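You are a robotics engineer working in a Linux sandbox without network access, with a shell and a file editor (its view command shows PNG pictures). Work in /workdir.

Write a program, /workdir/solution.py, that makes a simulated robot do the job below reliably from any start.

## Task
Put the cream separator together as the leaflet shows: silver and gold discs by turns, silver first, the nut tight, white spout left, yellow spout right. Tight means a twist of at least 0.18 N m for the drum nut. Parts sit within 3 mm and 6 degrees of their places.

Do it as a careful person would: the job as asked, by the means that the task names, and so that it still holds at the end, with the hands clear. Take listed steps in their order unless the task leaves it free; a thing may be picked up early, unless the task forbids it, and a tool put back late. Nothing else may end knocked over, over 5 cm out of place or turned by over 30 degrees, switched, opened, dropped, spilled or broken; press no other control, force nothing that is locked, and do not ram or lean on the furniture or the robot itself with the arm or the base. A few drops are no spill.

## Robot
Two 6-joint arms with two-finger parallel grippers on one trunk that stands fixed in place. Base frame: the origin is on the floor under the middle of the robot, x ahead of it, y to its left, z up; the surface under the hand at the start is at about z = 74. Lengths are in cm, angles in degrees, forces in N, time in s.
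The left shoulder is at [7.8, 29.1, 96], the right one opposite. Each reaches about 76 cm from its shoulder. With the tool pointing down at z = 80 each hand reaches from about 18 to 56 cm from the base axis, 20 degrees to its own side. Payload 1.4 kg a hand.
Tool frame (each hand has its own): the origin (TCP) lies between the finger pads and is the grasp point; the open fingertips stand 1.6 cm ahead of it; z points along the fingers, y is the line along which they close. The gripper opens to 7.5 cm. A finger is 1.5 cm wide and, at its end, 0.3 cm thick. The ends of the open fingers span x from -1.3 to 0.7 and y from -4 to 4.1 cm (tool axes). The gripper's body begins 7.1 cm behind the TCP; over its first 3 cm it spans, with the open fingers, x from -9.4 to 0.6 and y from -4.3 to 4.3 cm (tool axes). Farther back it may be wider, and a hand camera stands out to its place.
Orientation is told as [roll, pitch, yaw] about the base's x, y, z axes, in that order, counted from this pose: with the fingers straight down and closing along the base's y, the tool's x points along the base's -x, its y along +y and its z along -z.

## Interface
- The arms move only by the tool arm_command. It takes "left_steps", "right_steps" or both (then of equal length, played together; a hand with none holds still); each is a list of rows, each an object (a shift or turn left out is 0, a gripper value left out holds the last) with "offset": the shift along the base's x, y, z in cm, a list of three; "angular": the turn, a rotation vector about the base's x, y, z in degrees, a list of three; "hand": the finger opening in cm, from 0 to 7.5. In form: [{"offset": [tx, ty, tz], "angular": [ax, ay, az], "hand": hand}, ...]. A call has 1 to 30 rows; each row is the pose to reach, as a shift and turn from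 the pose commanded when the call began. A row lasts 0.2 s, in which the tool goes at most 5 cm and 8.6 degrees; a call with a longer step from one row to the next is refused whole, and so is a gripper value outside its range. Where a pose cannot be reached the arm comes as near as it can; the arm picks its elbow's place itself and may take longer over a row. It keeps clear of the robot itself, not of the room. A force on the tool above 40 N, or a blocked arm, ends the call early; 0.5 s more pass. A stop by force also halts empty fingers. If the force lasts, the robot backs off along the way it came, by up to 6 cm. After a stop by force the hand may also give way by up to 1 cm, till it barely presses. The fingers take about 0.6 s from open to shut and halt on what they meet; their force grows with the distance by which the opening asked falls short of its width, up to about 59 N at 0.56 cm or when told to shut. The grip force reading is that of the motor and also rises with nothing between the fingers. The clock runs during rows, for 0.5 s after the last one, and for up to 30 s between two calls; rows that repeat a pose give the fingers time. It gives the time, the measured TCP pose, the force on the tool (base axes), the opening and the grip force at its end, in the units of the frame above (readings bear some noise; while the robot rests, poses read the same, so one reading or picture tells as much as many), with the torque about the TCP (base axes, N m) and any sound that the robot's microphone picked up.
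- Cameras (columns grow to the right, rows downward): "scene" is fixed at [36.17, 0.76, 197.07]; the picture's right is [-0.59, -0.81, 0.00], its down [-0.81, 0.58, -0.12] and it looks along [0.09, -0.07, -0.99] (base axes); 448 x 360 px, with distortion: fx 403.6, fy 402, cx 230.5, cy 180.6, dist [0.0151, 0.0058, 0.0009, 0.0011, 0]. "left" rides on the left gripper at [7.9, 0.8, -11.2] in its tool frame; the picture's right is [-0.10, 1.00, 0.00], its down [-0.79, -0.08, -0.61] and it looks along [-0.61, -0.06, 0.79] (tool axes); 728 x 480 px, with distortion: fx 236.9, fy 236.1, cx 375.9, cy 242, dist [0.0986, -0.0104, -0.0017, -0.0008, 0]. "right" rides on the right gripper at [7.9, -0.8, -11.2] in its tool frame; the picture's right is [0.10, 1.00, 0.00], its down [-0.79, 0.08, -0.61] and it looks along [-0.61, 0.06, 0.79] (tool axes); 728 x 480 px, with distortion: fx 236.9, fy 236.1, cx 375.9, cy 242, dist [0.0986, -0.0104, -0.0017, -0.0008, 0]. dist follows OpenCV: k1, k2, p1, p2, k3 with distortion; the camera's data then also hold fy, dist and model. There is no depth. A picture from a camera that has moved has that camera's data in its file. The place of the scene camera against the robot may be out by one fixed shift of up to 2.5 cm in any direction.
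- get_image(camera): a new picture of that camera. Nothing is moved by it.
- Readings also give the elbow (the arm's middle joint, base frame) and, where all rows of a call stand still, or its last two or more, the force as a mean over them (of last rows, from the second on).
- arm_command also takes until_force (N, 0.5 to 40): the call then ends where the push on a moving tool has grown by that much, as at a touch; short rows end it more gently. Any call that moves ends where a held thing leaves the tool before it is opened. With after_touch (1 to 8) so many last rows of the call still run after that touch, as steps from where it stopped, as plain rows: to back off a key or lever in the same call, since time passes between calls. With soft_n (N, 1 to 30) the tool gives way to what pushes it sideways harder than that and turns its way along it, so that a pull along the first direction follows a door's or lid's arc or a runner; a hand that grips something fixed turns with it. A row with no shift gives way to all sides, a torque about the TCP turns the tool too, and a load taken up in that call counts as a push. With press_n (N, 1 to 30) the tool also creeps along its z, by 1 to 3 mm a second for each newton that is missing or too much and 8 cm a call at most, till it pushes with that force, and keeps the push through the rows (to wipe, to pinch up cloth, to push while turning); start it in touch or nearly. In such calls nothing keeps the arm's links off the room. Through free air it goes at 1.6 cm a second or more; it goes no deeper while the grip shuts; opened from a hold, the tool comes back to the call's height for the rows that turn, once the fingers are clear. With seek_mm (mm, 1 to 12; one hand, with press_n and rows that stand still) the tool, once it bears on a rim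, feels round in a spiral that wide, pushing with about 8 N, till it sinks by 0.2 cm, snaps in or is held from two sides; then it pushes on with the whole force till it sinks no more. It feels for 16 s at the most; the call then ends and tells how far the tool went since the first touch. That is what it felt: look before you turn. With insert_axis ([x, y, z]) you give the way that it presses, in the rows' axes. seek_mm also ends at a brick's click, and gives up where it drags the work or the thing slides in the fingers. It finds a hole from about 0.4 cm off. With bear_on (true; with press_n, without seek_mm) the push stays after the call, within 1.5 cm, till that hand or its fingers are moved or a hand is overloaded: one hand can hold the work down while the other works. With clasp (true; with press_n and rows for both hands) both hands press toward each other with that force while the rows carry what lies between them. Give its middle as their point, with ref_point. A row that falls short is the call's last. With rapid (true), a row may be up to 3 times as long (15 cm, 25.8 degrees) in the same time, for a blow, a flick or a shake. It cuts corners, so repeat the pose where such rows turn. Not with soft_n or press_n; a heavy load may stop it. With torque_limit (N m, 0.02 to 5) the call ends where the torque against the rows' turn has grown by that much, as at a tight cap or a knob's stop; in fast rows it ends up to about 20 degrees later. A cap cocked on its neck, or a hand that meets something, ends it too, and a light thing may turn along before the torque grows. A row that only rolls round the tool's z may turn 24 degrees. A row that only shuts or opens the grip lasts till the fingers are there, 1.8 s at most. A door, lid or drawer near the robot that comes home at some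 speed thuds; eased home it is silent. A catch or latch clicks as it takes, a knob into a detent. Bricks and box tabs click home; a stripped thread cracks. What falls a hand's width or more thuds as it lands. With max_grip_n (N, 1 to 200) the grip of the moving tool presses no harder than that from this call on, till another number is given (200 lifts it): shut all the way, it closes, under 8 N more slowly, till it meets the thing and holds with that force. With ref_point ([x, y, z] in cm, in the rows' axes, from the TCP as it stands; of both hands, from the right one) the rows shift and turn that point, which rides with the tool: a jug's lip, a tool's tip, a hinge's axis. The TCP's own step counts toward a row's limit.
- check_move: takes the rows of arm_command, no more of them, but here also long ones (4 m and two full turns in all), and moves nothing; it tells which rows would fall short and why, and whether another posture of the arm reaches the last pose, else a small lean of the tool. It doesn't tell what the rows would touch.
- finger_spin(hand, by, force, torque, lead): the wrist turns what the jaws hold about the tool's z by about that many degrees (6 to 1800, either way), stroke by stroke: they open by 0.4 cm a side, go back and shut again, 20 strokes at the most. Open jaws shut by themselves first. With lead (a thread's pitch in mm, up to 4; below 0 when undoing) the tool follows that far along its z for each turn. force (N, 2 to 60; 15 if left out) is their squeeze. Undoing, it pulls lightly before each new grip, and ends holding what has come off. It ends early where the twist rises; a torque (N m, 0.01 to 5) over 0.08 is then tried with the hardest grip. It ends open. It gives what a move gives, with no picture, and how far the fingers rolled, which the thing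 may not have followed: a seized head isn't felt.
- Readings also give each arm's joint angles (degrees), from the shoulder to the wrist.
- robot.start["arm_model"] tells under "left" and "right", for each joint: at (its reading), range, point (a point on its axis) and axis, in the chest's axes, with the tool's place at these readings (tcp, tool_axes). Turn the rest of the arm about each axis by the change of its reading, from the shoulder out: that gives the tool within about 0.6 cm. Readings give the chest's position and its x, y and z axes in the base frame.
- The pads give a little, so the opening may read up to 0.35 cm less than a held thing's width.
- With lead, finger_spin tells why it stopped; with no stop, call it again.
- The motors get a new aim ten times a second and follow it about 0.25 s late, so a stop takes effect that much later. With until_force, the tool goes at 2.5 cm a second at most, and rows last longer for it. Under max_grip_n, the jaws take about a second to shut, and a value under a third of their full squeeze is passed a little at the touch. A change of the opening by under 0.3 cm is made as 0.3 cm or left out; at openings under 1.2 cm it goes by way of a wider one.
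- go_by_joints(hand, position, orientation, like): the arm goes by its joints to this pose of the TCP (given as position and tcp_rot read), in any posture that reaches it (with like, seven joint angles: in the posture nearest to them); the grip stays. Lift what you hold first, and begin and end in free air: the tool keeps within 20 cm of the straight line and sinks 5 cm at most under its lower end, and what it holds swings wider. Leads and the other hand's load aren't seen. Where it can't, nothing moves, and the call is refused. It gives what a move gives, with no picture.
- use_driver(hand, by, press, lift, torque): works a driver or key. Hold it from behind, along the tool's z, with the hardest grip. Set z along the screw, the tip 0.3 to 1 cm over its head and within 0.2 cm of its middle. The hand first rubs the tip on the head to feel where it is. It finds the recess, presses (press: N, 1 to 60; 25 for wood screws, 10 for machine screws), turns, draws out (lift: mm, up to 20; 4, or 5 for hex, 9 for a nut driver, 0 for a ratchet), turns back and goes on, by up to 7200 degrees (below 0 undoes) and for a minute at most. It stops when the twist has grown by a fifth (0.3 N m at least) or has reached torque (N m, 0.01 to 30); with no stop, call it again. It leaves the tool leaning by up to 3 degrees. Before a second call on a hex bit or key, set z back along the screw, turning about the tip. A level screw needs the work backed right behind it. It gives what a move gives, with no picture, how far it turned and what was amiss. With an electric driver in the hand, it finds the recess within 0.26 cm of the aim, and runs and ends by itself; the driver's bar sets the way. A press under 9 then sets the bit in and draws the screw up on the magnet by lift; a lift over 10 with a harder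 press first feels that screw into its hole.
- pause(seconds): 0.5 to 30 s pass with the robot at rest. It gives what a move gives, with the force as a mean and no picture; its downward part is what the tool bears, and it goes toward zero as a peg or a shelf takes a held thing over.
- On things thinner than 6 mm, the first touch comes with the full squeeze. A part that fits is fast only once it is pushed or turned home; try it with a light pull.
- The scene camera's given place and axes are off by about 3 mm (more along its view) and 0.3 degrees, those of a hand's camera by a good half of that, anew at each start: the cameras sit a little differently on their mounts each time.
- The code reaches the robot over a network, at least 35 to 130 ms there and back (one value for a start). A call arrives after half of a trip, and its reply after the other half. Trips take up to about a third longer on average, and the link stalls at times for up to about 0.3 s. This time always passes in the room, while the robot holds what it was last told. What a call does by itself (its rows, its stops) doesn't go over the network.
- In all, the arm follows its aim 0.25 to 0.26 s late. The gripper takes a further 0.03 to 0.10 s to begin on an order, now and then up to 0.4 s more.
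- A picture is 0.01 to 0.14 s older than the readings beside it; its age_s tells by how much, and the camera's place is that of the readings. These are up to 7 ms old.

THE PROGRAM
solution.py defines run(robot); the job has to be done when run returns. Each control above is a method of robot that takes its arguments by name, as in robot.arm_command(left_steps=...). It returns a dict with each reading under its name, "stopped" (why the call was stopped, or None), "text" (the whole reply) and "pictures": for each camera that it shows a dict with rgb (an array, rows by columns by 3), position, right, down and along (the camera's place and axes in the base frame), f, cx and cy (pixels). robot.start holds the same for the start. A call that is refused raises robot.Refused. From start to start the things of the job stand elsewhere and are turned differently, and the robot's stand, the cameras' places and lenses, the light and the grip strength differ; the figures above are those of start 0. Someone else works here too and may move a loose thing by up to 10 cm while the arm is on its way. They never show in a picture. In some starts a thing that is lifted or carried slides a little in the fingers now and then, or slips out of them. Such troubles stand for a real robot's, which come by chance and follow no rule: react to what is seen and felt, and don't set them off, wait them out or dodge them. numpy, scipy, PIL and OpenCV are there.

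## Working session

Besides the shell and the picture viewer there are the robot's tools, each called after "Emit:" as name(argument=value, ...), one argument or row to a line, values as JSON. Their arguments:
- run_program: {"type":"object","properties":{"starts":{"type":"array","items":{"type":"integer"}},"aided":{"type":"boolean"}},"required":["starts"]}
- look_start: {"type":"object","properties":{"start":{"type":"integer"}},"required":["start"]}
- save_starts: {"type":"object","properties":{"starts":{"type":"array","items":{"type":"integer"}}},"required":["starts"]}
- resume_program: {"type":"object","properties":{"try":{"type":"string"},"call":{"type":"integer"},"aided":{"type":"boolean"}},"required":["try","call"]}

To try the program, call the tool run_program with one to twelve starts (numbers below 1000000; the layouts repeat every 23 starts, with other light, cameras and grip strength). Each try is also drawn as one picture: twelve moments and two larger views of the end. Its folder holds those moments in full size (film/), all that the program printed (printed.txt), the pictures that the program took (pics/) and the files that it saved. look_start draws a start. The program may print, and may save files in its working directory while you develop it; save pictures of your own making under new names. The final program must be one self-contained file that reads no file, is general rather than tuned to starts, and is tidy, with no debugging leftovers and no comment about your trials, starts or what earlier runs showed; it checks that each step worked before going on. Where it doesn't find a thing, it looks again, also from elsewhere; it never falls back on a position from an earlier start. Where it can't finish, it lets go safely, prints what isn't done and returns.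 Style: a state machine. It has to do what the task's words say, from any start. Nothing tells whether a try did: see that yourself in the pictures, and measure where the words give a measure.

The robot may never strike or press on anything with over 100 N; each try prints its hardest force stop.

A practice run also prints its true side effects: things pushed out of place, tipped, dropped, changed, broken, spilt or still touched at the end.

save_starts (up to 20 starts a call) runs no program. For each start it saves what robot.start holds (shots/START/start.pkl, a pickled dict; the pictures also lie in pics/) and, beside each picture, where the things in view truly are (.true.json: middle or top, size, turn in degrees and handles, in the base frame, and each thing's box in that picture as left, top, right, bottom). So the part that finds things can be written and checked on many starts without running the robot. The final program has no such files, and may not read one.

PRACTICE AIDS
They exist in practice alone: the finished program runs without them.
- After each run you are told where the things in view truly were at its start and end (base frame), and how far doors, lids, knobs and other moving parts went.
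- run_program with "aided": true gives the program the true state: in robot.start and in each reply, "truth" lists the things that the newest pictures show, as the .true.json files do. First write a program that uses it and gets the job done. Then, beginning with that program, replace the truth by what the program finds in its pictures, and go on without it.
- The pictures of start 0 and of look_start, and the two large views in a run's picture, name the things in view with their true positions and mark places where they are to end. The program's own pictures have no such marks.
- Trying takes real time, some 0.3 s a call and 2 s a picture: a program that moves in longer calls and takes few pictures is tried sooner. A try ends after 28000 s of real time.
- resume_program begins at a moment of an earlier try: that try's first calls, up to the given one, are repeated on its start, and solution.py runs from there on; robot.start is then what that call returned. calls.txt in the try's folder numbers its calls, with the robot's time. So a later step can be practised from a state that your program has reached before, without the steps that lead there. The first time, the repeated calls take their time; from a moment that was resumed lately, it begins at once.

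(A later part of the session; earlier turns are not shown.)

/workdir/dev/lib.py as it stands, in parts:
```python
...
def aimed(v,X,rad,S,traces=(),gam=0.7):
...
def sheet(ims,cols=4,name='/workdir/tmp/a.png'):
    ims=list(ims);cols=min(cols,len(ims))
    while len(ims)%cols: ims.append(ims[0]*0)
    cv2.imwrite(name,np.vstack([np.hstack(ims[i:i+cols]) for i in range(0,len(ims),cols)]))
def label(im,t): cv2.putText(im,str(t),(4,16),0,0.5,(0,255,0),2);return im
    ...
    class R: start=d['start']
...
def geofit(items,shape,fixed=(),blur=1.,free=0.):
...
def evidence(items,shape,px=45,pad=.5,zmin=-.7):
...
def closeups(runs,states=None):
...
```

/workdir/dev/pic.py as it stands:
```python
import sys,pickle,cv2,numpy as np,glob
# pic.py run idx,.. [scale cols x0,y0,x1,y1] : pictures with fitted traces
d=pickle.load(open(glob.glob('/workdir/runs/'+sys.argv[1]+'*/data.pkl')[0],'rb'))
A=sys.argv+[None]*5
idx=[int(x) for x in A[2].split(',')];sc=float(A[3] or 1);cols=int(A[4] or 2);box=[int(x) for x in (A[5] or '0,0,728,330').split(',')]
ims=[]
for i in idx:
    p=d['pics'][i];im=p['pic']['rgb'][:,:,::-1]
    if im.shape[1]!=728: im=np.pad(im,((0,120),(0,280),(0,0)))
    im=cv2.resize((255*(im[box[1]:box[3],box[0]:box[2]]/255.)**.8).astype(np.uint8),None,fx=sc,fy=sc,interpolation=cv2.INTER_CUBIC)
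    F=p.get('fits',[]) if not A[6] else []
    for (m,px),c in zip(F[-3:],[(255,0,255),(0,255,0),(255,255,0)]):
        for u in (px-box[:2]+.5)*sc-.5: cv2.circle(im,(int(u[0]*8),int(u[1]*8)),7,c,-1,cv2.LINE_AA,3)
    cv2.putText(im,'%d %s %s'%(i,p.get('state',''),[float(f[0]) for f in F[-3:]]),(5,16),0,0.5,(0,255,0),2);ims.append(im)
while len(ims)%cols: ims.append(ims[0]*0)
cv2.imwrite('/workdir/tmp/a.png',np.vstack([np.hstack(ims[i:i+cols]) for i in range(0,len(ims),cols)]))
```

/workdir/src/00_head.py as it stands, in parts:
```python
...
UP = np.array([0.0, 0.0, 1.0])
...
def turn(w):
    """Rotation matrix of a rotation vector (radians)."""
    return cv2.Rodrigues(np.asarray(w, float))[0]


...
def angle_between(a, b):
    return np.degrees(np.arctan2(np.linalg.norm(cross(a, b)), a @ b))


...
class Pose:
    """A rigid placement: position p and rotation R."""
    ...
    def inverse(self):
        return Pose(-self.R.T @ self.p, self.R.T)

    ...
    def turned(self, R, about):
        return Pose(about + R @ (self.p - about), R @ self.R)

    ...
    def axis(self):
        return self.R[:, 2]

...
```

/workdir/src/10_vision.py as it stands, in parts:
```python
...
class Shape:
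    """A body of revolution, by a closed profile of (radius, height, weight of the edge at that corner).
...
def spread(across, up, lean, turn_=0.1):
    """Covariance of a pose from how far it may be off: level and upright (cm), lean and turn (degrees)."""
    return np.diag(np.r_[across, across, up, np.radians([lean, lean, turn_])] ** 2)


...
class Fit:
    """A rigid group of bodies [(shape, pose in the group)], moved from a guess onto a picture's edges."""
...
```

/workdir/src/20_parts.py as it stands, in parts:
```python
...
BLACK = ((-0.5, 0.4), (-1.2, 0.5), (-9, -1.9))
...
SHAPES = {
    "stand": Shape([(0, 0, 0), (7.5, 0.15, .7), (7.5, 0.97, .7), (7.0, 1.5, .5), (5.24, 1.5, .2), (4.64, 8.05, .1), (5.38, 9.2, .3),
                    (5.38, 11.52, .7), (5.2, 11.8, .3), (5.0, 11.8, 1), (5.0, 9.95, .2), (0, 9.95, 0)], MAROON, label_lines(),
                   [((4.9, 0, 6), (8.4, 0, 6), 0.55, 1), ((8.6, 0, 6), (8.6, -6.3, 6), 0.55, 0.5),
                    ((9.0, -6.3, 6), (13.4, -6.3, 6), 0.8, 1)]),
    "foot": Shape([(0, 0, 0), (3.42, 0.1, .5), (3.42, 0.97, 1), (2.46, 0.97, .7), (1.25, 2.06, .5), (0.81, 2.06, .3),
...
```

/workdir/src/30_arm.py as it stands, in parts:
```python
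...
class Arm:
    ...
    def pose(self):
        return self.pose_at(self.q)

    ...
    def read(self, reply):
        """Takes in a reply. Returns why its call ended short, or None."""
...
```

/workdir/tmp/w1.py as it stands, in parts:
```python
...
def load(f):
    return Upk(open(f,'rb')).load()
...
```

```bash
cd /workdir; cat dev/lib.py | head -130; cat dev/ba2.py; cat tmp/b1.py
```

```text
import pickle,json,sys,glob,time,os
for f in sorted(glob.glob('/workdir/src/*.py')): exec(compile(open(f).read(),f,'exec'))
np.set_printoptions(suppress=True,linewidth=200,precision=2)
NAMES={'cream separator stand':'stand','drum foot':'foot','silver cone disc':'silver','gold cone disc':'gold','blue neck disc':'neck','drum hood':'hood','white milk spout':'white','yellow cream spout':'yellow','float chamber':'chamber'}
def conv(t):
    k=NAMES[t['name']];p=np.array(t['centre'],float);p[2]=t['foot_top_z'][0];y=t['yaw']
    if k=='white': y+=180
    if k=='stand': y+=90
    if k in('white','yellow'): p-=3.85*level(y)
    if k=='stand': p-=3.0*level(y)
    return [k,Pose(p,spin(y)),t]
def truth(s):
    T={}
    for c in ['scene','left','right']:
        for t in json.load(open(f'/workdir/shots/{s}/pics/000_{c}.true.json'))['things']: T[tuple(t['centre'])]=t
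    return [conv(t) for t in T.values()]
def loadviews(run):
    d=pickle.load(open(run+'/data.pkl','rb'));V=[]
    for p in d['pics']:
        h=p['cam'];v=View(p['pic'],h if h!='scene' else None,p['read'].get(h+'_grip_width'));v.hand=h;v.read=p['read'];v.given=v.pose;V.append(v)
    return V,d
def aimed(v,X,rad,S,traces=(),gam=0.7):
    C=v.pose.p;d=np.array(X)-C;D=np.linalg.norm(d);z=d/D
    x=unit(np.cross(z,UP));y=np.cross(z,x)
    g=(np.arange(S)-S/2+.5)/(S/2)*rad/D;a,b=np.meshgrid(g,g)
    m=v.project(C+z+a[...,None]*x+b[...,None]*y).astype(np.float32)
    im=cv2.remap(v.rgb[:,:,::-1].copy(),m,None,cv2.INTER_CUBIC);im=(255*(im/255.)**gam).astype(np.uint8)
    for P in traces:
        c=(P-C)@np.array([x,y,z]).T;uv=c[:,:2]/c[:,2:]*D/rad*S/2+S/2-.5
        for u in uv: cv2.circle(im,(int(u[0]*8),int(u[1]*8)),7,(255,0,255),-1,cv2.LINE_AA,3)
    return im
def sheet(ims,cols=4,name='/workdir/tmp/a.png'):
    ims=list(ims);cols=min(cols,len(ims))
    while len(ims)%cols: ims.append(ims[0]*0)
    cv2.imwrite(name,np.vstack([np.hstack(ims[i:i+cols]) for i in range(0,len(ims),cols)]))
def label(im,t): cv2.putText(im,str(t),(4,16),0,0.5,(0,255,0),2);return im
def replay(run,n=None):
    d=pickle.load(open(run+'/data.pkl','rb'))
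    class R: start=d['start']
    arms={h:Arm(R,h) for h in('left','right')};V=[]
    for p in d['pics'][:n]:
        if p['cam']=='scene': V.append(View(p['pic']));continue
        a=arms[p['cam']];R.get_image=staticmethod(lambda camera:{'pictures':{camera:p['pic']}});a.opening=p['read'][a.hand+'_grip_width'];a.q=a.joints(a.read_pose(p['read']));V.append(a.look());V[-1].read=p['read'];V[-1].truth=p['truth']
    return list(arms.values()),V,d
_src=open('/workdir/src/40_survey.py').read()
_c=_src[_src.index('def calibrate'):_src.index('def refit')].replace('def calibrate','def anchored').replace("            add(columns_of[thing], np.eye(6)","""            if hasattr(thing,'true'):
                off[:2]=(thing.pose.p-thing.true.p)[:2];firm[:2]=.06**-2
                if thing.kind not in('gold','silver','hood','stand','foot'): firm[:3]=[10,10,1]
            elif thing.kind in('bowl','plug'): firm[2]=1
            add(columns_of[thing], np.eye(6)""")
exec(_c)
def attach(T,G):
    for t in T:
        g=min([g for g in G if g[0]==t.kind],key=lambda g:np.linalg.norm(g[1].p-t.pose.p),default=None)
        if g and np.linalg.norm(g[1].p-t.pose.p)<3 and angle_between(UP,t.pose.axis)<3: t.true=g[1]
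def geofit(items,shape,fixed=(),blur=1.,free=0.):
    # items (view,pose,hiders); ties equal coordinates; per-item free shift with sd `free`
    pr=shape.profile;idx={};M=np.array([[idx.setdefault(('r',r),len(idx)),idx.setdefault(('z',z),len(idx))] for r,z,w in pr]);keys=list(idx);n=len(keys)
    H=np.diag([1e8 if k[1]==0 or k in fixed else 100. for k in keys]);g=np.zeros(n);ms=[]
    for v,P,hd in items:
        t=Trace(v,shape,P,2.5*blur+.5,hd)
        if len(t.weights)<15: continue
        ms.append(t.hits()/t.weights.sum())
        G=np.zeros((len(t.weights),n));i0=np.floor(t.places).astype(int);u=t.places-i0;i1=(i0+1)%len(M)
        rad=unit(P.inverse()(t.points)*[1,1,0])@P.R.T;jr=(rad*t.slope).sum(1);jz=t.slope@P.axis;ar=np.arange(len(u))
        for ii,ww in((i0,1-u),(i1,u)): np.add.at(G,(ar,M[ii,0]),ww*jr);np.add.at(G,(ar,M[ii,1]),ww*jz)
        m,w=t.pull(np.zeros(len(u)),blur);w=w/np.maximum(t.weights,.05)*(t.weights>0)/blur**2;J=np.c_[G,t.slope];A=J.T@(J*w[:,None]);b=J.T@(w*m)
        K=A[:n,n:]@np.linalg.inv(A[n:,n:]+np.eye(3)/max(free,1e-4)**2);H+=A[:n,:n]-K@A[n:,:n];g+=b[:n]-K@b[n:]
    x=np.linalg.solve(H,g);pr=pr.copy();pr[:,:2]+=x[M];return Shape(pr,shape.colour),np.mean(ms)
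def evidence(items,shape,px=45,pad=.5,zmin=-.7):
    r=np.arange(0.2,shape.radius+pad,1/px);z=np.arange(shape.height+pad,zmin,-1/px);r,z=np.meshgrid(r,z)
    acc=np.zeros(r.shape);cnt=np.zeros(r.shape)+3
    for v,P,*_ in items:
        gx,gy=(cv2.Sobel(v.tone,cv2.CV_32F,*d,scale=1.5/8) for d in((1,0),(0,1)))
        T=np.dstack([(gx*gx).sum(2),(gx*gy).sum(2),(gy*gy).sum(2)])/((v.tone[...,0]+.3)**2)[...,None]
        wv=(15/np.linalg.norm(v.pose.p-P.p))**2
        for a in np.random.rand()+np.arange(0,6.28,.2):
            c,s=np.cos(a),np.sin(a);X=P(np.dstack([r*c,r*s,z])[::3,::3]);uv=v.project(X)
            t=v.project(X+P.R@[-.02*s,.02*c,0])-uv;t/=np.linalg.norm(t,axis=2,keepdims=True)+1e-9
            ok=v.sees(uv)
            if ok.mean()<.8: continue
            big=lambda m:cv2.warpAffine(m.astype(np.float32),np.array([[3,0,0],[0,3,0.]]),r.shape[::-1],borderMode=cv2.BORDER_REPLICATE)
            uv=big(uv);t=big(t);S=v.lookup(T,uv)
            gn=S[...,0]*t[...,1]**2-2*S[...,1]*t[...,0]*t[...,1]+S[...,2]*t[...,0]**2
            e=np.minimum(np.sqrt(np.maximum(2*gn-S[...,0]-S[...,2],0)),.25);ok=big(ok)
            acc+=wv*e*ok;cnt+=wv*ok
    e=(acc/cnt).astype(np.float32);e=e-0.7*cv2.GaussianBlur(e,(0,0),px/5);im=cv2.cvtColor((255*np.clip(e/e.max(),0,1)**.8).astype(np.uint8),cv2.COLOR_GRAY2BGR)
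    f=lambda a,b:(int(round((a-.2)*px)),int(round((shape.height+pad-b)*px)))
    for a in np.arange(1,shape.radius+pad):
        for b in np.arange(0,shape.height+pad): cv2.circle(im,f(a,b),1,(0,200,0),-1)
    for a,b,w in shape.profile: cv2.circle(im,f(a,b),2,(255,0,255) if w else (255,128,0),-1)
    return im
def padcat(ims):
    H=max(i.shape[0] for i in ims);return np.hstack([np.pad(i,((H-i.shape[0],0),(0,4),(0,0)),constant_values=60) for i in ims])
def rows(R,name='/workdir/tmp/a.png'):
    W=max(r.shape[1] for r in R);cv2.imwrite(name,np.vstack([np.pad(r,((0,0),(0,W-r.shape[1]),(0,0))) for r in R]))
def strip(V):
    for v in V:
        for k in('hues','grain'): v.__dict__.pop(k,None)
        v.likenesses={}
NAMES.update({'drum nut':'nut','red float':'float','milk tank':'bowl','milk stopper':'plug'})
def tthings(T):
    T=T['things'] if isinstance(T,dict) else T
    return [t for t in T or [] if t['name'] in NAMES]
def tbase(t,axis=UP):
    k=NAMES[t['name']];y=t['yaw']+{'white':180,'stand':90}.get(k,0);R=turn_onto(UP,axis)@spin(y)
    c=np.array(t['centre'],float)
    if t['tilt']==0: c[2]=(c[2]+np.mean(t['foot_top_z'])*2)/3
    return k,Pose(c-R@[{'white':3.85,'yellow':3.85,'stand':3.0}.get(k,0),0,t['size'][2]/2],R)
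def closeups(runs,states=None):
    out=[]
    for r in runs:
      for f in sorted(glob.glob(f'/workdir/runs/{r}*/data.pkl')):
        d=pickle.load(open(f,'rb'))
        for i,p in enumerate(d['pics']):
            if 'pose' not in p or p['state']=='survey' or not p['truth'] or (states and p['state'] not in states): continue
            v=View(p['pic'],p['cam'],p['opening']);v.pose=Pose(*p['pose']);v.p=p;v.name=f.split('/')[3][:3]+f.split('/')[3][9:]+':%d'%i;out.append(v)
    return out
exec(open('/workdir/dev/lib.py').read())
def objects(v):
    p=v.p;O=[];held=p['held'] and Pose(*p['tool'])*Pose(*p['held'][1:])
    for t in tthings(p['truth']):
        k,P=tbase(t);loose=t['tilt']>0
        if held and k==p['held'][0] and np.linalg.norm(P.p-held.p)<2.5: k,P=tbase(t,held.axis);loose=True
        elif t['tilt']>1: O.append([k,P,None,False]);continue
        near=np.linalg.norm(P(SHAPES[k].middle)-v.pose.p)<17+2*SHAPES[k].radius
        if k in('silver','gold') and P.p[2]>84 and any(NAMES[u['name']] in('hood',) and u['centre'][2]>86 and u['centre'][2]<90 for u in tthings(p['truth'])): continue
        O.append([k,P,(P(SHAPES[k].middle),P.axis,3. if loose and t['tilt']>0 else .3),near])
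    return O
def setup(V):
    for v in V:
        v.prior=v.pose;v.O=objects(v)
        # shift the camera by the mean offset between believed and true things
        d=[o[1].p-min((p for k,p,R in v.p['things'] if k==o[0]),key=lambda p:np.linalg.norm(p-o[1].p),default=o[1].p+9) for o in v.O if o[3]]
        d=[x for x in d if np.linalg.norm(x)<1.5]
        if d: v.pose=v.pose.shifted(np.median(d,0))
def ties(pr):
    idx={};M=np.array([[idx.setdefault(('r',r),len(idx)),idx.setdefault(('z',z),len(idx))] for r,z,w in pr]);return M,list(idx)
def sweep(V,SH,blur,geo,TI,fixed={},least=0.,quiet=1):
    go={};n=0
    for k in SH: go[k]=n;n+=len(TI[k][1])
    H=np.zeros((n,n));g=np.zeros(n);keep=[];ms={}
    for v in V:
        T=[]
        for o in v.O:
            if not o[3]: continue
            hd=[(SH[q[0]],q[1]) for q in v.O if q is not o and np.linalg.norm((q[1].p-o[1].p)[:2])<16 and not(q[0] in('silver','gold') and o[0] not in('silver','gold','foot','stand'))]
            t=Trace(v,SH[o[0]],o[1],2.5*blur+.5,hd)
            if t.weights.sum()<8: continue
            m=t.hits()/t.weights.sum();ms.setdefault(o[0],[]).append(m)
            if m>=least: T.append((o,t))
        v.T=T;m=6+6*len(T);A=np.zeros((m+n,m+n));b=np.zeros(m+n)
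        pr=np.r_[[.5**-2]*3,[np.radians(1.)**-2]*3];A[:6,:6]=np.diag(pr);b[:6]=pr*np.r_[v.pose.p-v.prior.p,turn_vector(v.pose.R@v.prior.R.T)]
        Js=[]
        for j,(o,t) in enumerate(T):
            mid=o[1](SH[o[0]].middle);ix=6+6*j+np.arange(6);pr=np.r_[[.04**-2]*3,[np.radians(o[2][2])**-2]*2,1e6];A[ix,ix]+=pr;b[ix]+=pr*np.r_[o[2][0]-o[1](UP*TH[o[0]]/2),cross(o[1].axis,o[2][1])]
            M,keys=TI[o[0]];G=np.zeros((len(t.weights),len(keys)));i0=np.floor(t.places).astype(int);u=t.places-i0;i1=(i0+1)%len(M)
            rad=unit(o[1].inverse()(t.points)*[1,1,0])@o[1].R.T;jr=(rad*t.slope).sum(1);jz=t.slope@o[1].axis;ar=np.arange(len(u))
            for ii,ww in((i0,1-u),(i1,u)): np.add.at(G,(ar,M[ii,0]),ww*jr);np.add.at(G,(ar,M[ii,1]),ww*jz)
            J=np.c_[t.jacobian(v.pose.p),t.jacobian(mid),G];ix=np.r_[np.arange(6),ix,m+go[o[0]]+np.arange(len(keys))]
            a,w=t.pull(np.zeros(len(u)),blur);w=w/blur**2/(1+t.weights.sum()/150);A[np.ix_(ix,ix)]+=J.T@(J*w[:,None]);b[ix]+=J.T@(w*a)*1.4
        Ai=np.linalg.inv(A[:m,:m]);K=A[m:,:m]@Ai;H+=A[m:,m:]-K@A[:m,m:];g+=b[m:]-K@b[:m];keep.append((v,Ai@b[:m],K))
    x=np.zeros(n)
    if geo:
        pr=np.concatenate([[1e8 if key==('r',0) or key in fixed.get(k,()) else 30 for key in TI[k][1]] for k in SH]);x=np.linalg.solve(H+np.diag(pr),g)
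        for k in SH:
            P=SH[k].profile.copy();P[:,:2]+=x[go[k]+TI[k][0]];SH[k]=Shape(P,SH[k].colour)
    for v,y,K in keep:
        y=y-K.T@x;v.pose=Pose(v.pose.p-y[:3],turn(-y[3:6])@v.pose.R)
        for j,(o,t) in enumerate(v.T): d=y[6+6*j:12+6*j];o[1]=o[1].turned(turn(d[3:]),o[1](SH[o[0]].middle)).shifted(d[:3])
    if quiet<1: print('blur',blur,{k:'%.2f/%d'%(np.mean(m),len(m)) for k,m in ms.items()})
TH=dict(stand=11.8,foot=9.7,silver=1.7,gold=1.7,neck=2.8,hood=7.2,nut=1.4,white=5.6,yellow=4.6,chamber=4.,float=2.7,bowl=8.5,plug=10.8)
def show(SH):
    for k,s in SH.items(): print(k,' '.join('(%g,%g,%g)'%tuple(np.round(p,2)) for p in s.profile))
exec(open('/workdir/dev/ba2.py').read())
V=closeups(sys.argv[1].split(','));print(len(V));setup(V)
SH=dict(SHAPES);TI={k:ties(s.profile) for k,s in SH.items()}
FX={k:[('z',s.height)] for k,s in SH.items()}
for b in (5,4,3,2,1.5,1.2,1): sweep(V,SH,b,False,TI)
sweep(V,SH,.8,False,TI,quiet=0)
for b in (1,1,.8,.8,.7,.7): sweep(V,SH,b,True,TI,FX,least=.3)
sweep(V,SH,.7,True,TI,FX,least=.3,quiet=0)
for k in SH:
    d=SH[k].profile-SHAPES[k].profile
    print(k,[('%g,%g'%tuple(p[:2]),'%.2f,%.2f'%tuple(q[:2])) for p,q,e in zip(SHAPES[k].profile,SH[k].profile,d) if p[2] and abs(e).max()>.035])
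```

```bash
cd /workdir; export OMP_NUM_THREADS=1 OPENBLAS_NUM_THREADS=1; cat > tmp/q1.py <<'E'
exec(open('/workdir/dev/lib.py').read())
d=pickle.load(open(glob.glob('/workdir/runs/033*start1/data.pkl')[0],'rb'))
for i in (176,181,182,183,184,185,186,189,190):
    p=d['pics'][i];T=p['truth'];T=T['things'] if isinstance(T,dict) else T
    print(i,p['state'],[t['name'] for t in T or []])
    for t in T or []:
        if 'milk t' in t['name'] or 'stop' in t['name']: print('   ',t)
E
python3 tmp/q1.py | cut -c1-420; python3 dev/pic.py 033*start1 185,186,188,189,190,184 2.6 3 250,60,500,300 x
```

```text
176 pick ['cream separator stand', 'silver cone disc', 'gold cone disc', 'silver cone disc', 'gold cone disc', 'silver cone disc', 'gold cone disc', 'silver cone disc', 'gold cone disc', 'silver cone disc', 'blue neck disc', 'drum hood', 'white milk spout', 'yellow cream spout', 'float chamber', 'red float']
181 check ['cream separator stand', 'silver cone disc', 'gold cone disc', 'silver cone disc', 'gold cone disc', 'silver cone disc', 'gold cone disc', 'silver cone disc', 'gold cone disc', 'silver cone disc', 'blue neck disc', 'drum hood', 'white milk spout', 'yellow cream spout', 'float chamber', 'red float']
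182 pick ['cream separator stand', 'silver cone disc', 'gold cone disc', 'silver cone disc', 'gold cone disc', 'silver cone disc', 'gold cone disc', 'silver cone disc', 'gold cone disc', 'silver cone disc', 'blue neck disc', 'drum hood', 'white milk spout', 'yellow cream spout', 'float chamber', 'red float']
183 pick ['cream separator stand', 'silver cone disc', 'gold cone disc', 'silver cone disc', 'gold cone disc', 'silver cone disc', 'gold cone disc', 'silver cone disc', 'gold cone disc', 'silver cone disc', 'blue neck disc', 'drum hood', 'white milk spout', 'yellow cream spout', 'float chamber', 'red float']
184 pick ['cream separator stand', 'silver cone disc', 'gold cone disc', 'silver cone disc', 'gold cone disc', 'silver cone disc', 'gold cone disc', 'silver cone disc', 'gold cone disc', 'silver cone disc', 'blue neck disc', 'drum hood', 'white milk spout', 'yellow cream spout', 'float chamber', 'red float']
185 line_up ['cream separator stand', 'silver cone disc', 'gold cone disc', 'silver cone disc', 'gold cone disc', 'silver cone disc', 'gold cone disc', 'silver cone disc', 'gold cone disc', 'silver cone disc', 'blue neck disc', 'drum hood', 'white milk spout', 'yellow cream spout', 'float chamber', 'red float']
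186 lower ['cream separator stand', 'silver cone disc', 'gold cone disc', 'silver cone disc', 'gold cone disc', 'silver cone disc', 'gold cone disc', 'silver cone disc', 'gold cone disc', 'silver cone disc', 'blue neck disc', 'drum hood', 'white milk spout', 'yellow cream spout', 'float chamber', 'red float']
189 lower ['cream separator stand', 'silver cone disc', 'gold cone disc', 'silver cone disc', 'gold cone disc', 'silver cone disc', 'gold cone disc', 'silver cone disc', 'gold cone disc', 'silver cone disc', 'blue neck disc', 'drum hood', 'white milk spout', 'yellow cream spout', 'float chamber', 'red float']
190 check ['cream separator stand', 'silver cone disc', 'gold cone disc', 'silver cone disc', 'gold cone disc', 'silver cone disc', 'gold cone disc', 'silver cone disc', 'gold cone disc', 'silver cone disc', 'blue neck disc', 'drum hood', 'white milk spout', 'yellow cream spout', 'float chamber', 'red float']
```

View /workdir/tmp/a.png

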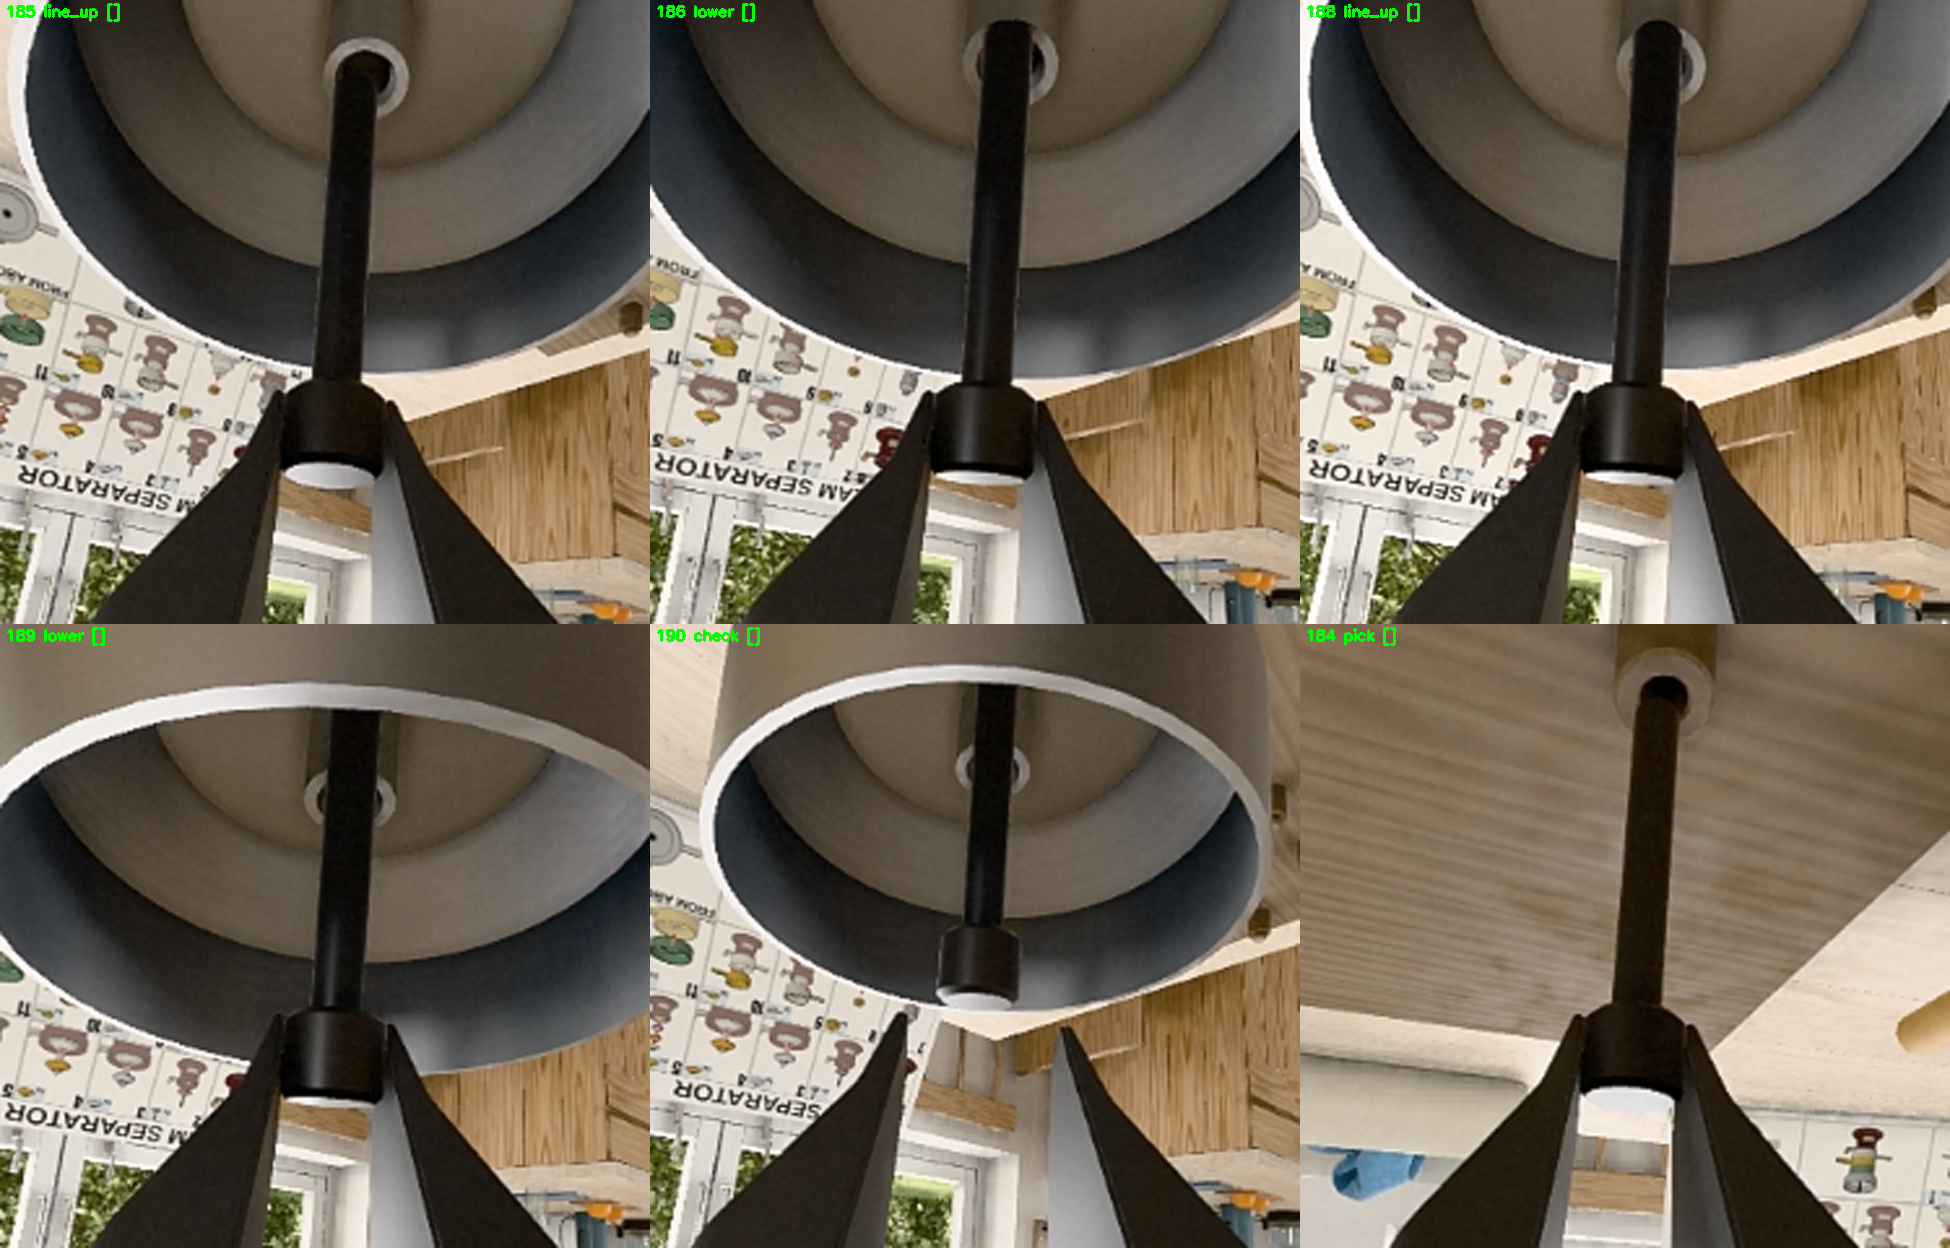

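```bash
cd /workdir; export OMP_NUM_THREADS=1 OPENBLAS_NUM_THREADS=1; grep -l stopper shots/*/pics/*.true.json | head -3; python3 - <<'E'
import json,glob
n=0
for f in sorted(glob.glob('/workdir/shots/*/pics/*.true.json')):
    for t in json.load(open(f))['things']:
        if ('stopper' in t['name'] or 'tank' in t['name']) and n<6: print(f[15:],t);n+=1
E
python3 dev/pic.py 033*start1 182,183,184,188 4 4 320,40,440,290 x
```

```text
(no output)
```

View /workdir/tmp/a.png

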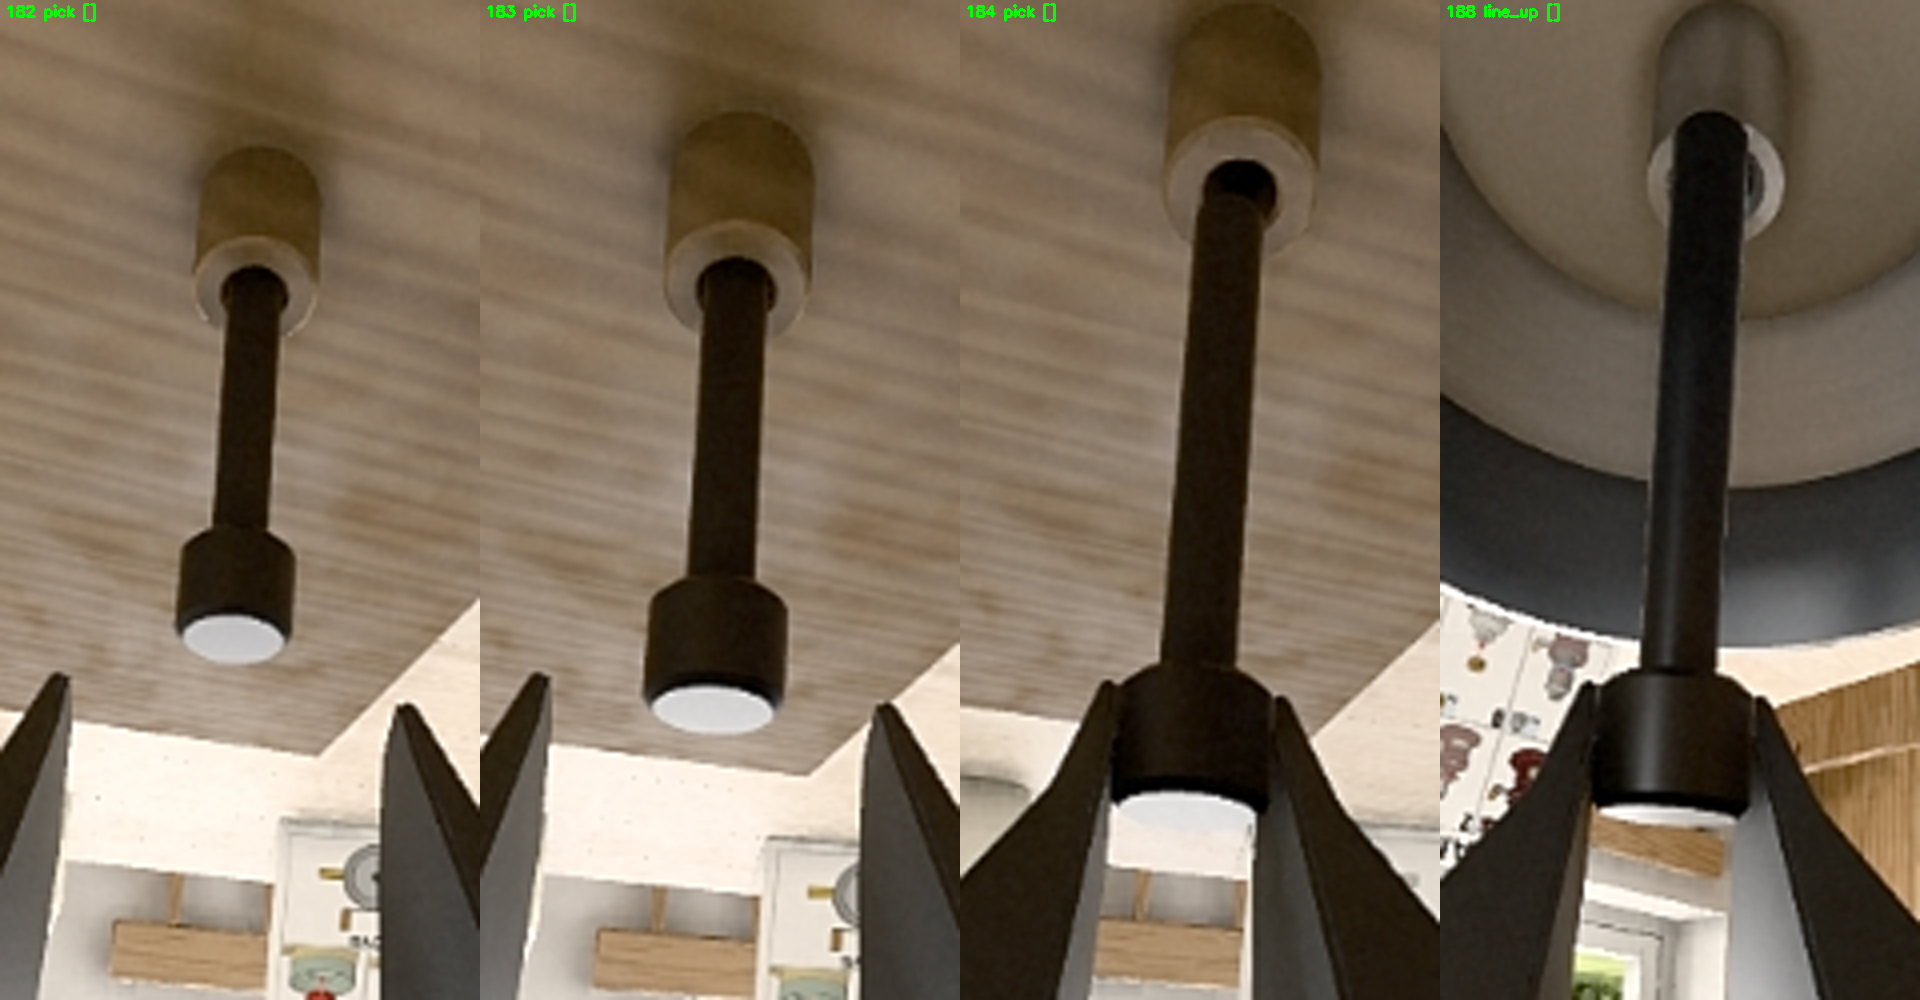

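```bash
cd /workdir; export OMP_NUM_THREADS=1 OPENBLAS_NUM_THREADS=1; cat > tmp/q2.py <<'E'
exec(open('/workdir/dev/lib.py').read())
PL=Shape([(0, 0, 0), (0.5, 0, 3), (0.6, 0.15, 3), (0.6, 9.0, 0), (1.2, 9.0, 1), (1.2, 10.6, .5), (1.0, 10.8, 1), (0, 10.8, 0)], BLACK)
V=closeups(['033_start0','033_start1']);V=[v for v in V if v.p['n']>=19 and v.p['state'] in('pick','line_up','lower')]
items=[];bi=[];ims=[]
for v in V:
    p=v.p;held=p['held'] and Pose(*p['tool'])*Pose(*p['held'][1:])
    if held: P=held;hd=[]
    else:
        P=[Pose(a,R) for k,a,R in p['things'] if k=='plug']
        if not P: continue
        P=P[0];hd=[(Shape([(0.7,-.3,0),(1.4,-.3,0),(1.4,1.8,0),(.7,1.8,0)]),Pose(P.p))]
    B=[Pose(a,R) for k,a,R in p['things'] if k=='bowl'][0]
    if p['state']!='pick':
        f=Fit(v,[(SHAPES['bowl'],Pose())],B,spread(.5,.3,1),[(PL,P)]);B=f.pose;hd=[(SHAPES['bowl'],B)];bi.append((v,B,[(PL,P)]))
    fs=[Fit(v,[(PL,Pose())],P.turned(turn(Pose(*p['tool']).R[:,1]*np.radians(a)),P(UP*9.9)),spread(1,.5,6),hd,blurs=(4,3,2,1.3,.9,.8)) for a in(-8,-4,0,4,8)]
    f=max(fs,key=lambda f:f.match)
    if f.match<.5: continue
    T=Pose(*p['tool']).inverse()*f.pose
    print(v.name,p['state'],'m%.2f'%f.match,'head',T(UP*9.9),'swing %.1f'%np.degrees(np.arctan2(T.axis[0],-T.axis[2])),'lean %.1f'%angle_between(UP,f.pose.axis),'tip-bowl',f.pose.p-B.p if p['state']!='pick' else '',np.sqrt(np.diag(f.doubt))[:3])
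    items.append((v,f.pose,hd));ims.append(label(aimed(v,f.pose(UP*5),6,480,[t.points for t in f.traces])[:,140:340].copy(),v.name[3:]))
sheet(ims,9)
S=PL
for i in range(4): S,m=geofit(items,S,[('z',10.8)],.8,.3);print(m,S.profile[:,:2].tolist().__repr__()[:0],np.round(S.profile[:,:2],2).tolist())
S=SHAPES['bowl']
for b in (3,2,1.5,1,.8,.8): S,m=geofit(bi,S,[('z',8.5)],b,.3)
print(m,np.round(S.profile[:,:2],2).tolist())
E
python3 tmp/q2.py
```

```text
0330:176 pick m0.80 head [-0.61  0.27  6.98] swing -35.0 lean 0.8 tip-bowl  [0.33 0.04 0.12]
0330:177 pick m0.82 head [ 0.06 -0.02  3.16] swing -33.8 lean 0.9 tip-bowl  [0.24 0.03 0.07]
0330:178 pick m0.88 head [-0.07  0.07  0.62] swing -35.6 lean 0.6 tip-bowl  [0.06 0.02 0.06]
0330:179 line_up m0.78 head [-0.11  0.07  0.68] swing -35.8 lean 2.2 tip-bowl [-0.78 -0.58  4.1 ] [0.04 0.03 0.06]
0330:180 line_up m0.68 head [-0.11  0.07  0.69] swing -35.7 lean 3.2 tip-bowl [-0.65 -0.46  4.4 ] [0.04 0.03 0.06]
0330:181 lower m0.76 head [-0.09  0.07  0.63] swing -43.9 lean 7.7 tip-bowl [-0.63 -0.43  3.39] [0.03 0.02 0.04]
0330:182 line_up m0.68 head [-0.1   0.06  0.63] swing -44.0 lean 7.9 tip-bowl [-0.67 -0.47  4.78] [0.03 0.03 0.04]
0330:183 line_up m0.77 head [-0.1   0.07  0.63] swing -44.1 lean 8.9 tip-bowl [-1.33 -1.01  4.57] [0.03 0.02 0.04]
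0330:184 line_up m0.78 head [-0.08  0.06  0.6 ] swing -43.9 lean 7.9 tip-bowl [-1.19 -0.92  4.29] [0.03 0.02 0.04]
0330:185 lower m0.80 head [-0.3   0.08  0.87] swing -42.4 lean 6.7 tip-bowl [-1.15 -0.73  0.92] [0.18 0.13 0.06]
0331:182 pick m0.81 head [-0.6   0.18  6.89] swing -34.0 lean 0.4 tip-bowl  [0.31 0.07 0.11]
0331:183 pick m0.83 head [0.05 0.08 3.17] swing -34.2 lean 0.6 tip-bowl  [0.23 0.06 0.07]
0331:184 pick m0.78 head [-0.11 -0.    0.6 ] swing -35.6 lean 1.3 tip-bowl  [0.06 0.02 0.07]
0331:185 line_up m0.67 head [-0.12  0.02  0.64] swing -35.5 lean 1.5 tip-bowl [-0.06 -0.47  4.37] [0.04 0.04 0.06]
0331:186 lower m0.73 head [-0.07  0.    0.53] swing -44.2 lean 7.7 tip-bowl [-0.45 -0.59  3.4 ] [0.03 0.02 0.04]
0331:187 line_up m0.68 head [-0.11  0.02  0.58] swing -44.2 lean 7.9 tip-bowl [-0.71 -0.86  4.74] [0.03 0.03 0.04]
0331:188 line_up m0.79 head [-0.11  0.02  0.58] swing -44.3 lean 8.8 tip-bowl [-1.11 -1.23  4.4 ] [0.03 0.02 0.04]
0331:189 lower m0.79 head [-0.3   0.02  0.81] swing -44.2 lean 7.5 tip-bowl [-1.05 -0.92  0.93] [0.16 0.15 0.05]
0.8044723189936785  [[0.0, 0.0], [0.53, 0.0], [0.58, 0.06], [0.58, 8.96], [1.19, 8.96], [1.19, 10.6], [1.0, 10.8], [0.0, 10.8]]
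0.8152723353816624  [[0.0, 0.02], [0.55, 0.02], [0.58, 0.05], [0.58, 8.95], [1.19, 8.95], [1.19, 10.61], [1.0, 10.8], [0.0, 10.8]]
0.8177775273393055  [[0.0, 0.05], [0.57, 0.05], [0.58, 0.05], [0.58, 8.95], [1.19, 8.95], [1.19, 10.61], [1.0, 10.8], [0.0, 10.8]]
0.8178350982496274  [[0.0, 0.06], [0.58, 0.06], [0.58, 0.06], [0.58, 8.94], [1.19, 8.94], [1.19, 10.61], [1.0, 10.8], [0.0, 10.8]]
0.6812459727892654 [[0.87, 0.6], [5.1, 0.6], [5.1, 0.0], [5.45, 0.0], [5.45, 1.1], [7.98, 4.05], [7.98, 8.53], [7.68, 8.53], [7.68, 4.05], [5.46, 1.19], [1.2, 1.19], [1.2, 3.47], [0.87, 3.47]]
```

View /workdir/tmp/a.png

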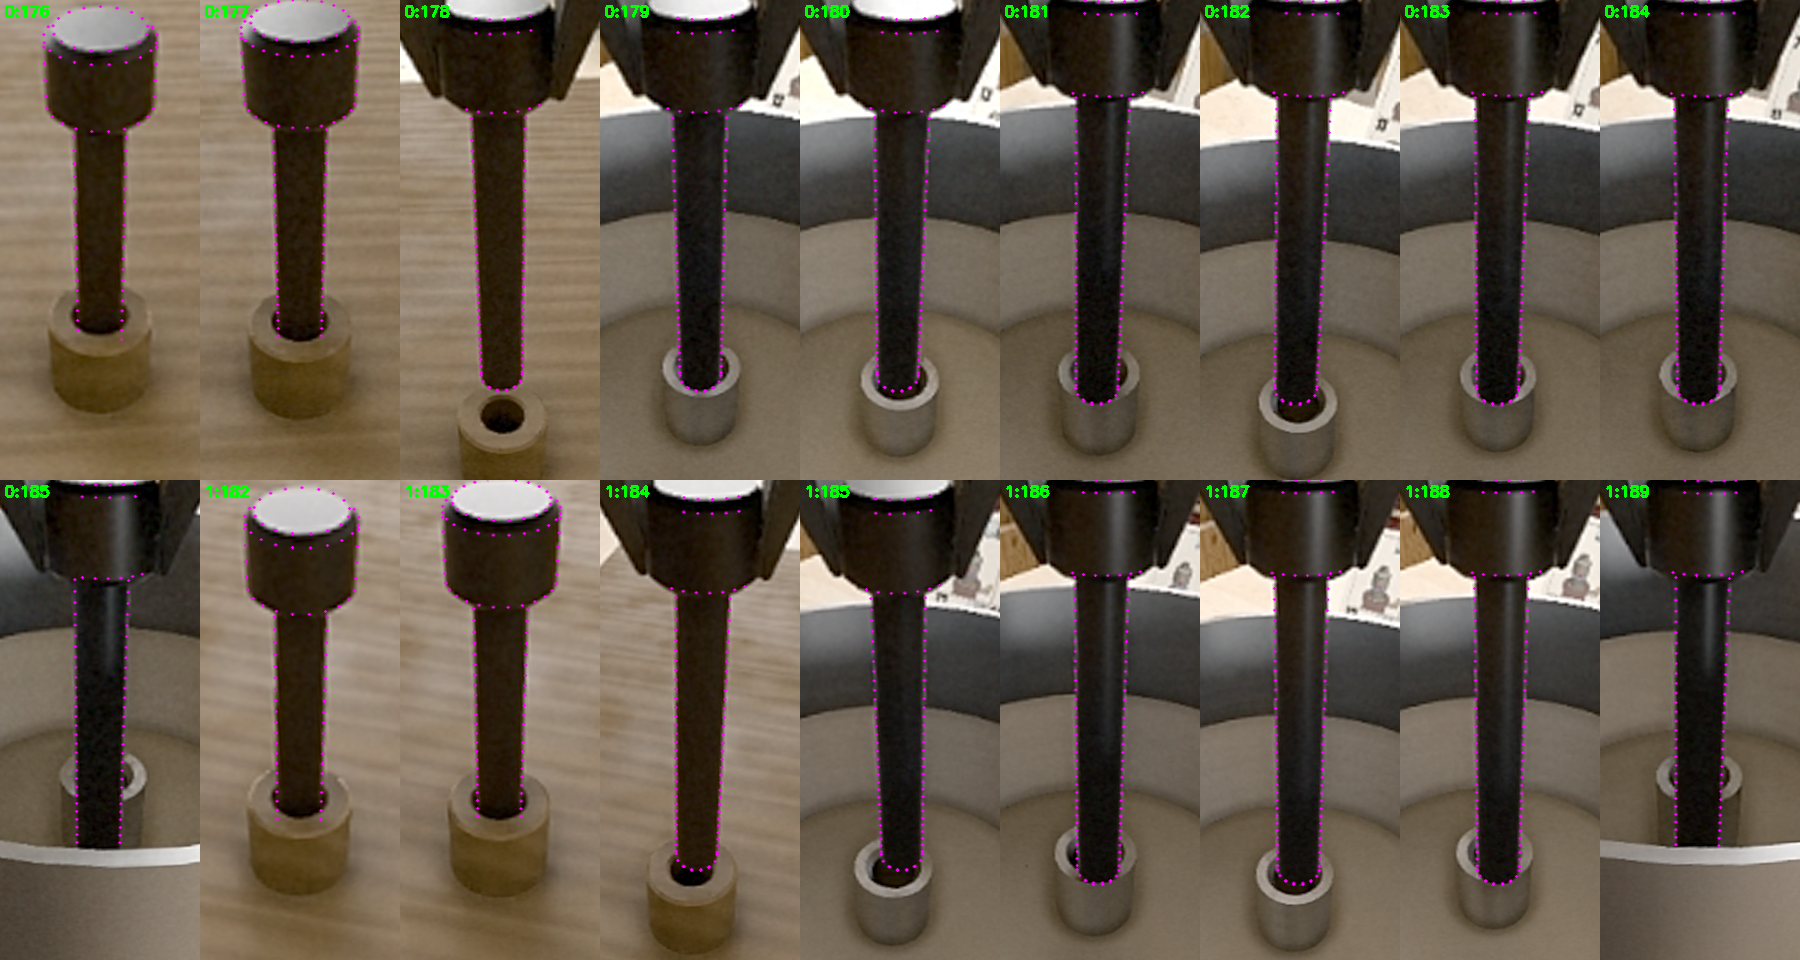

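```bash
cd /workdir; export OMP_NUM_THREADS=1 OPENBLAS_NUM_THREADS=1; cat > tmp/q3.py <<'E'
exec(open('/workdir/dev/lib.py').read())
V=closeups(['033_start0','033_start1']);V=[v for v in V if v.p['n']>=18]
bi=[];S=SHAPES['bowl']
for v in V:
    p=v.p;held=p['held'] and Pose(*p['tool'])*Pose(*p['held'][1:])
    B=[Pose(a,R) for k,a,R in p['things'] if k=='bowl'];hd=[]
    if held and p['held'][0]=='bowl': B=[held]
    elif held: hd=[(SHAPES['plug'],held)]
    if not B or np.linalg.norm(B[0].p-v.pose.p)>32: continue
    f=Fit(v,[(S,Pose())],B[0],spread(.5,.3,2),hd,blurs=(3,2,1.3,.9,.8))
    if f.match>.55 and f.weight>100: bi.append((v,f.pose,hd));print(v.name,p['state'],'%.2f %d'%(f.match,f.weight),B[0].inverse()(v.pose.p))
for b in (3,2,1.5,1,.8,.8,.8):
    S,m=geofit(bi,S,[('z',S.profile[6,1])],b,.3)
    bi=[(v,Fit(v,[(S,Pose())],P,spread(.3,.3,1),hd).pose,hd) for v,P,hd in bi]
print(m,np.round(S.profile[:,:2],2).tolist())
cv2.imwrite('tmp/a.png',evidence(bi,S,70))
E
python3 tmp/q3.py | tail -40; tail -32 runs/033*start1*/printed.txt | cut -c1-300 | tail -5; ls runs/033_start1 | grep -v ck_
```

```text
0330:170 pick 0.85 415 [-13.25  11.37  18.29]
0330:171 pick 0.85 400 [-11.74  10.93  15.5 ]
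0330:172 pick 0.76 247 [-10.57  10.6   13.05]
0330:173 line_up 0.78 247 [-10.53  10.37  13.04]
0330:174 lower 0.80 244 [-10.54  10.38  13.04]
0330:175 check 0.79 413 [-12.97  10.79  17.84]
0330:180 line_up 0.75 391 [-12.72   5.14  19.84]
0330:181 lower 0.76 393 [-12.3    5.    17.76]
0330:182 line_up 0.76 361 [-12.21   4.92  19.27]
0330:183 line_up 0.78 393 [-12.79   5.28  19.27]
0330:184 line_up 0.80 395 [-12.71   5.34  18.82]
0330:185 lower 0.81 378 [-13.06   5.45  15.6 ]
0330:186 check 0.81 423 [-15.85   6.74  19.92]
0330:187 check 0.79 375 [-8.59 12.79 20.52]
0330:188 check 0.79 377 [-15.53  -0.92  20.44]
0331:174 search 0.84 353 [-14.07  12.92  19.68]
0331:175 search 0.77 376 [-20.89  -6.33  15.9 ]
0331:176 pick 0.84 405 [-16.01   7.94  16.51]
0331:177 pick 0.86 351 [-14.52   7.83  13.85]
0331:178 pick 0.80 204 [-12.71   7.69  11.78]
0331:179 line_up 0.79 205 [-12.82   7.66  11.83]
0331:180 lower 0.80 203 [-12.84   7.65  11.83]
0331:181 check 0.83 387 [-15.94   7.66  16.1 ]
0331:185 line_up 0.73 391 [-13.     4.05  19.41]
0331:186 lower 0.77 382 [-12.52   3.84  17.52]
0331:187 line_up 0.75 361 [-12.63   3.72  19.06]
0331:188 line_up 0.77 379 [-13.07   4.02  18.93]
0331:189 lower 0.80 385 [-13.27   4.    15.11]
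0331:190 check 0.78 414 [-16.34   5.34  19.2 ]
0.8113534605975851 [[0.87, 0.6], [5.1, 0.6], [5.1, 0.0], [5.49, 0.0], [5.49, 1.09], [7.99, 4.02], [7.99, 8.5], [7.68, 8.5], [7.68, 4.02], [5.51, 1.08], [1.2, 1.08], [1.2, 3.42], [0.87, 3.42]]
tight 18 strokes, free 0.04, twist 0.45, h 18.20
refound bowl [ 66.1  -44.36  74.45] [0.01 0.   1.  ] from [0. 0. 0.]
MISSED plug 0
The cream separator is put together.
calls 882 pics 191 cpu 98
calls.txt
data.pkl
film
film.png
log.txt
pics
printed.txt
solution.py
```

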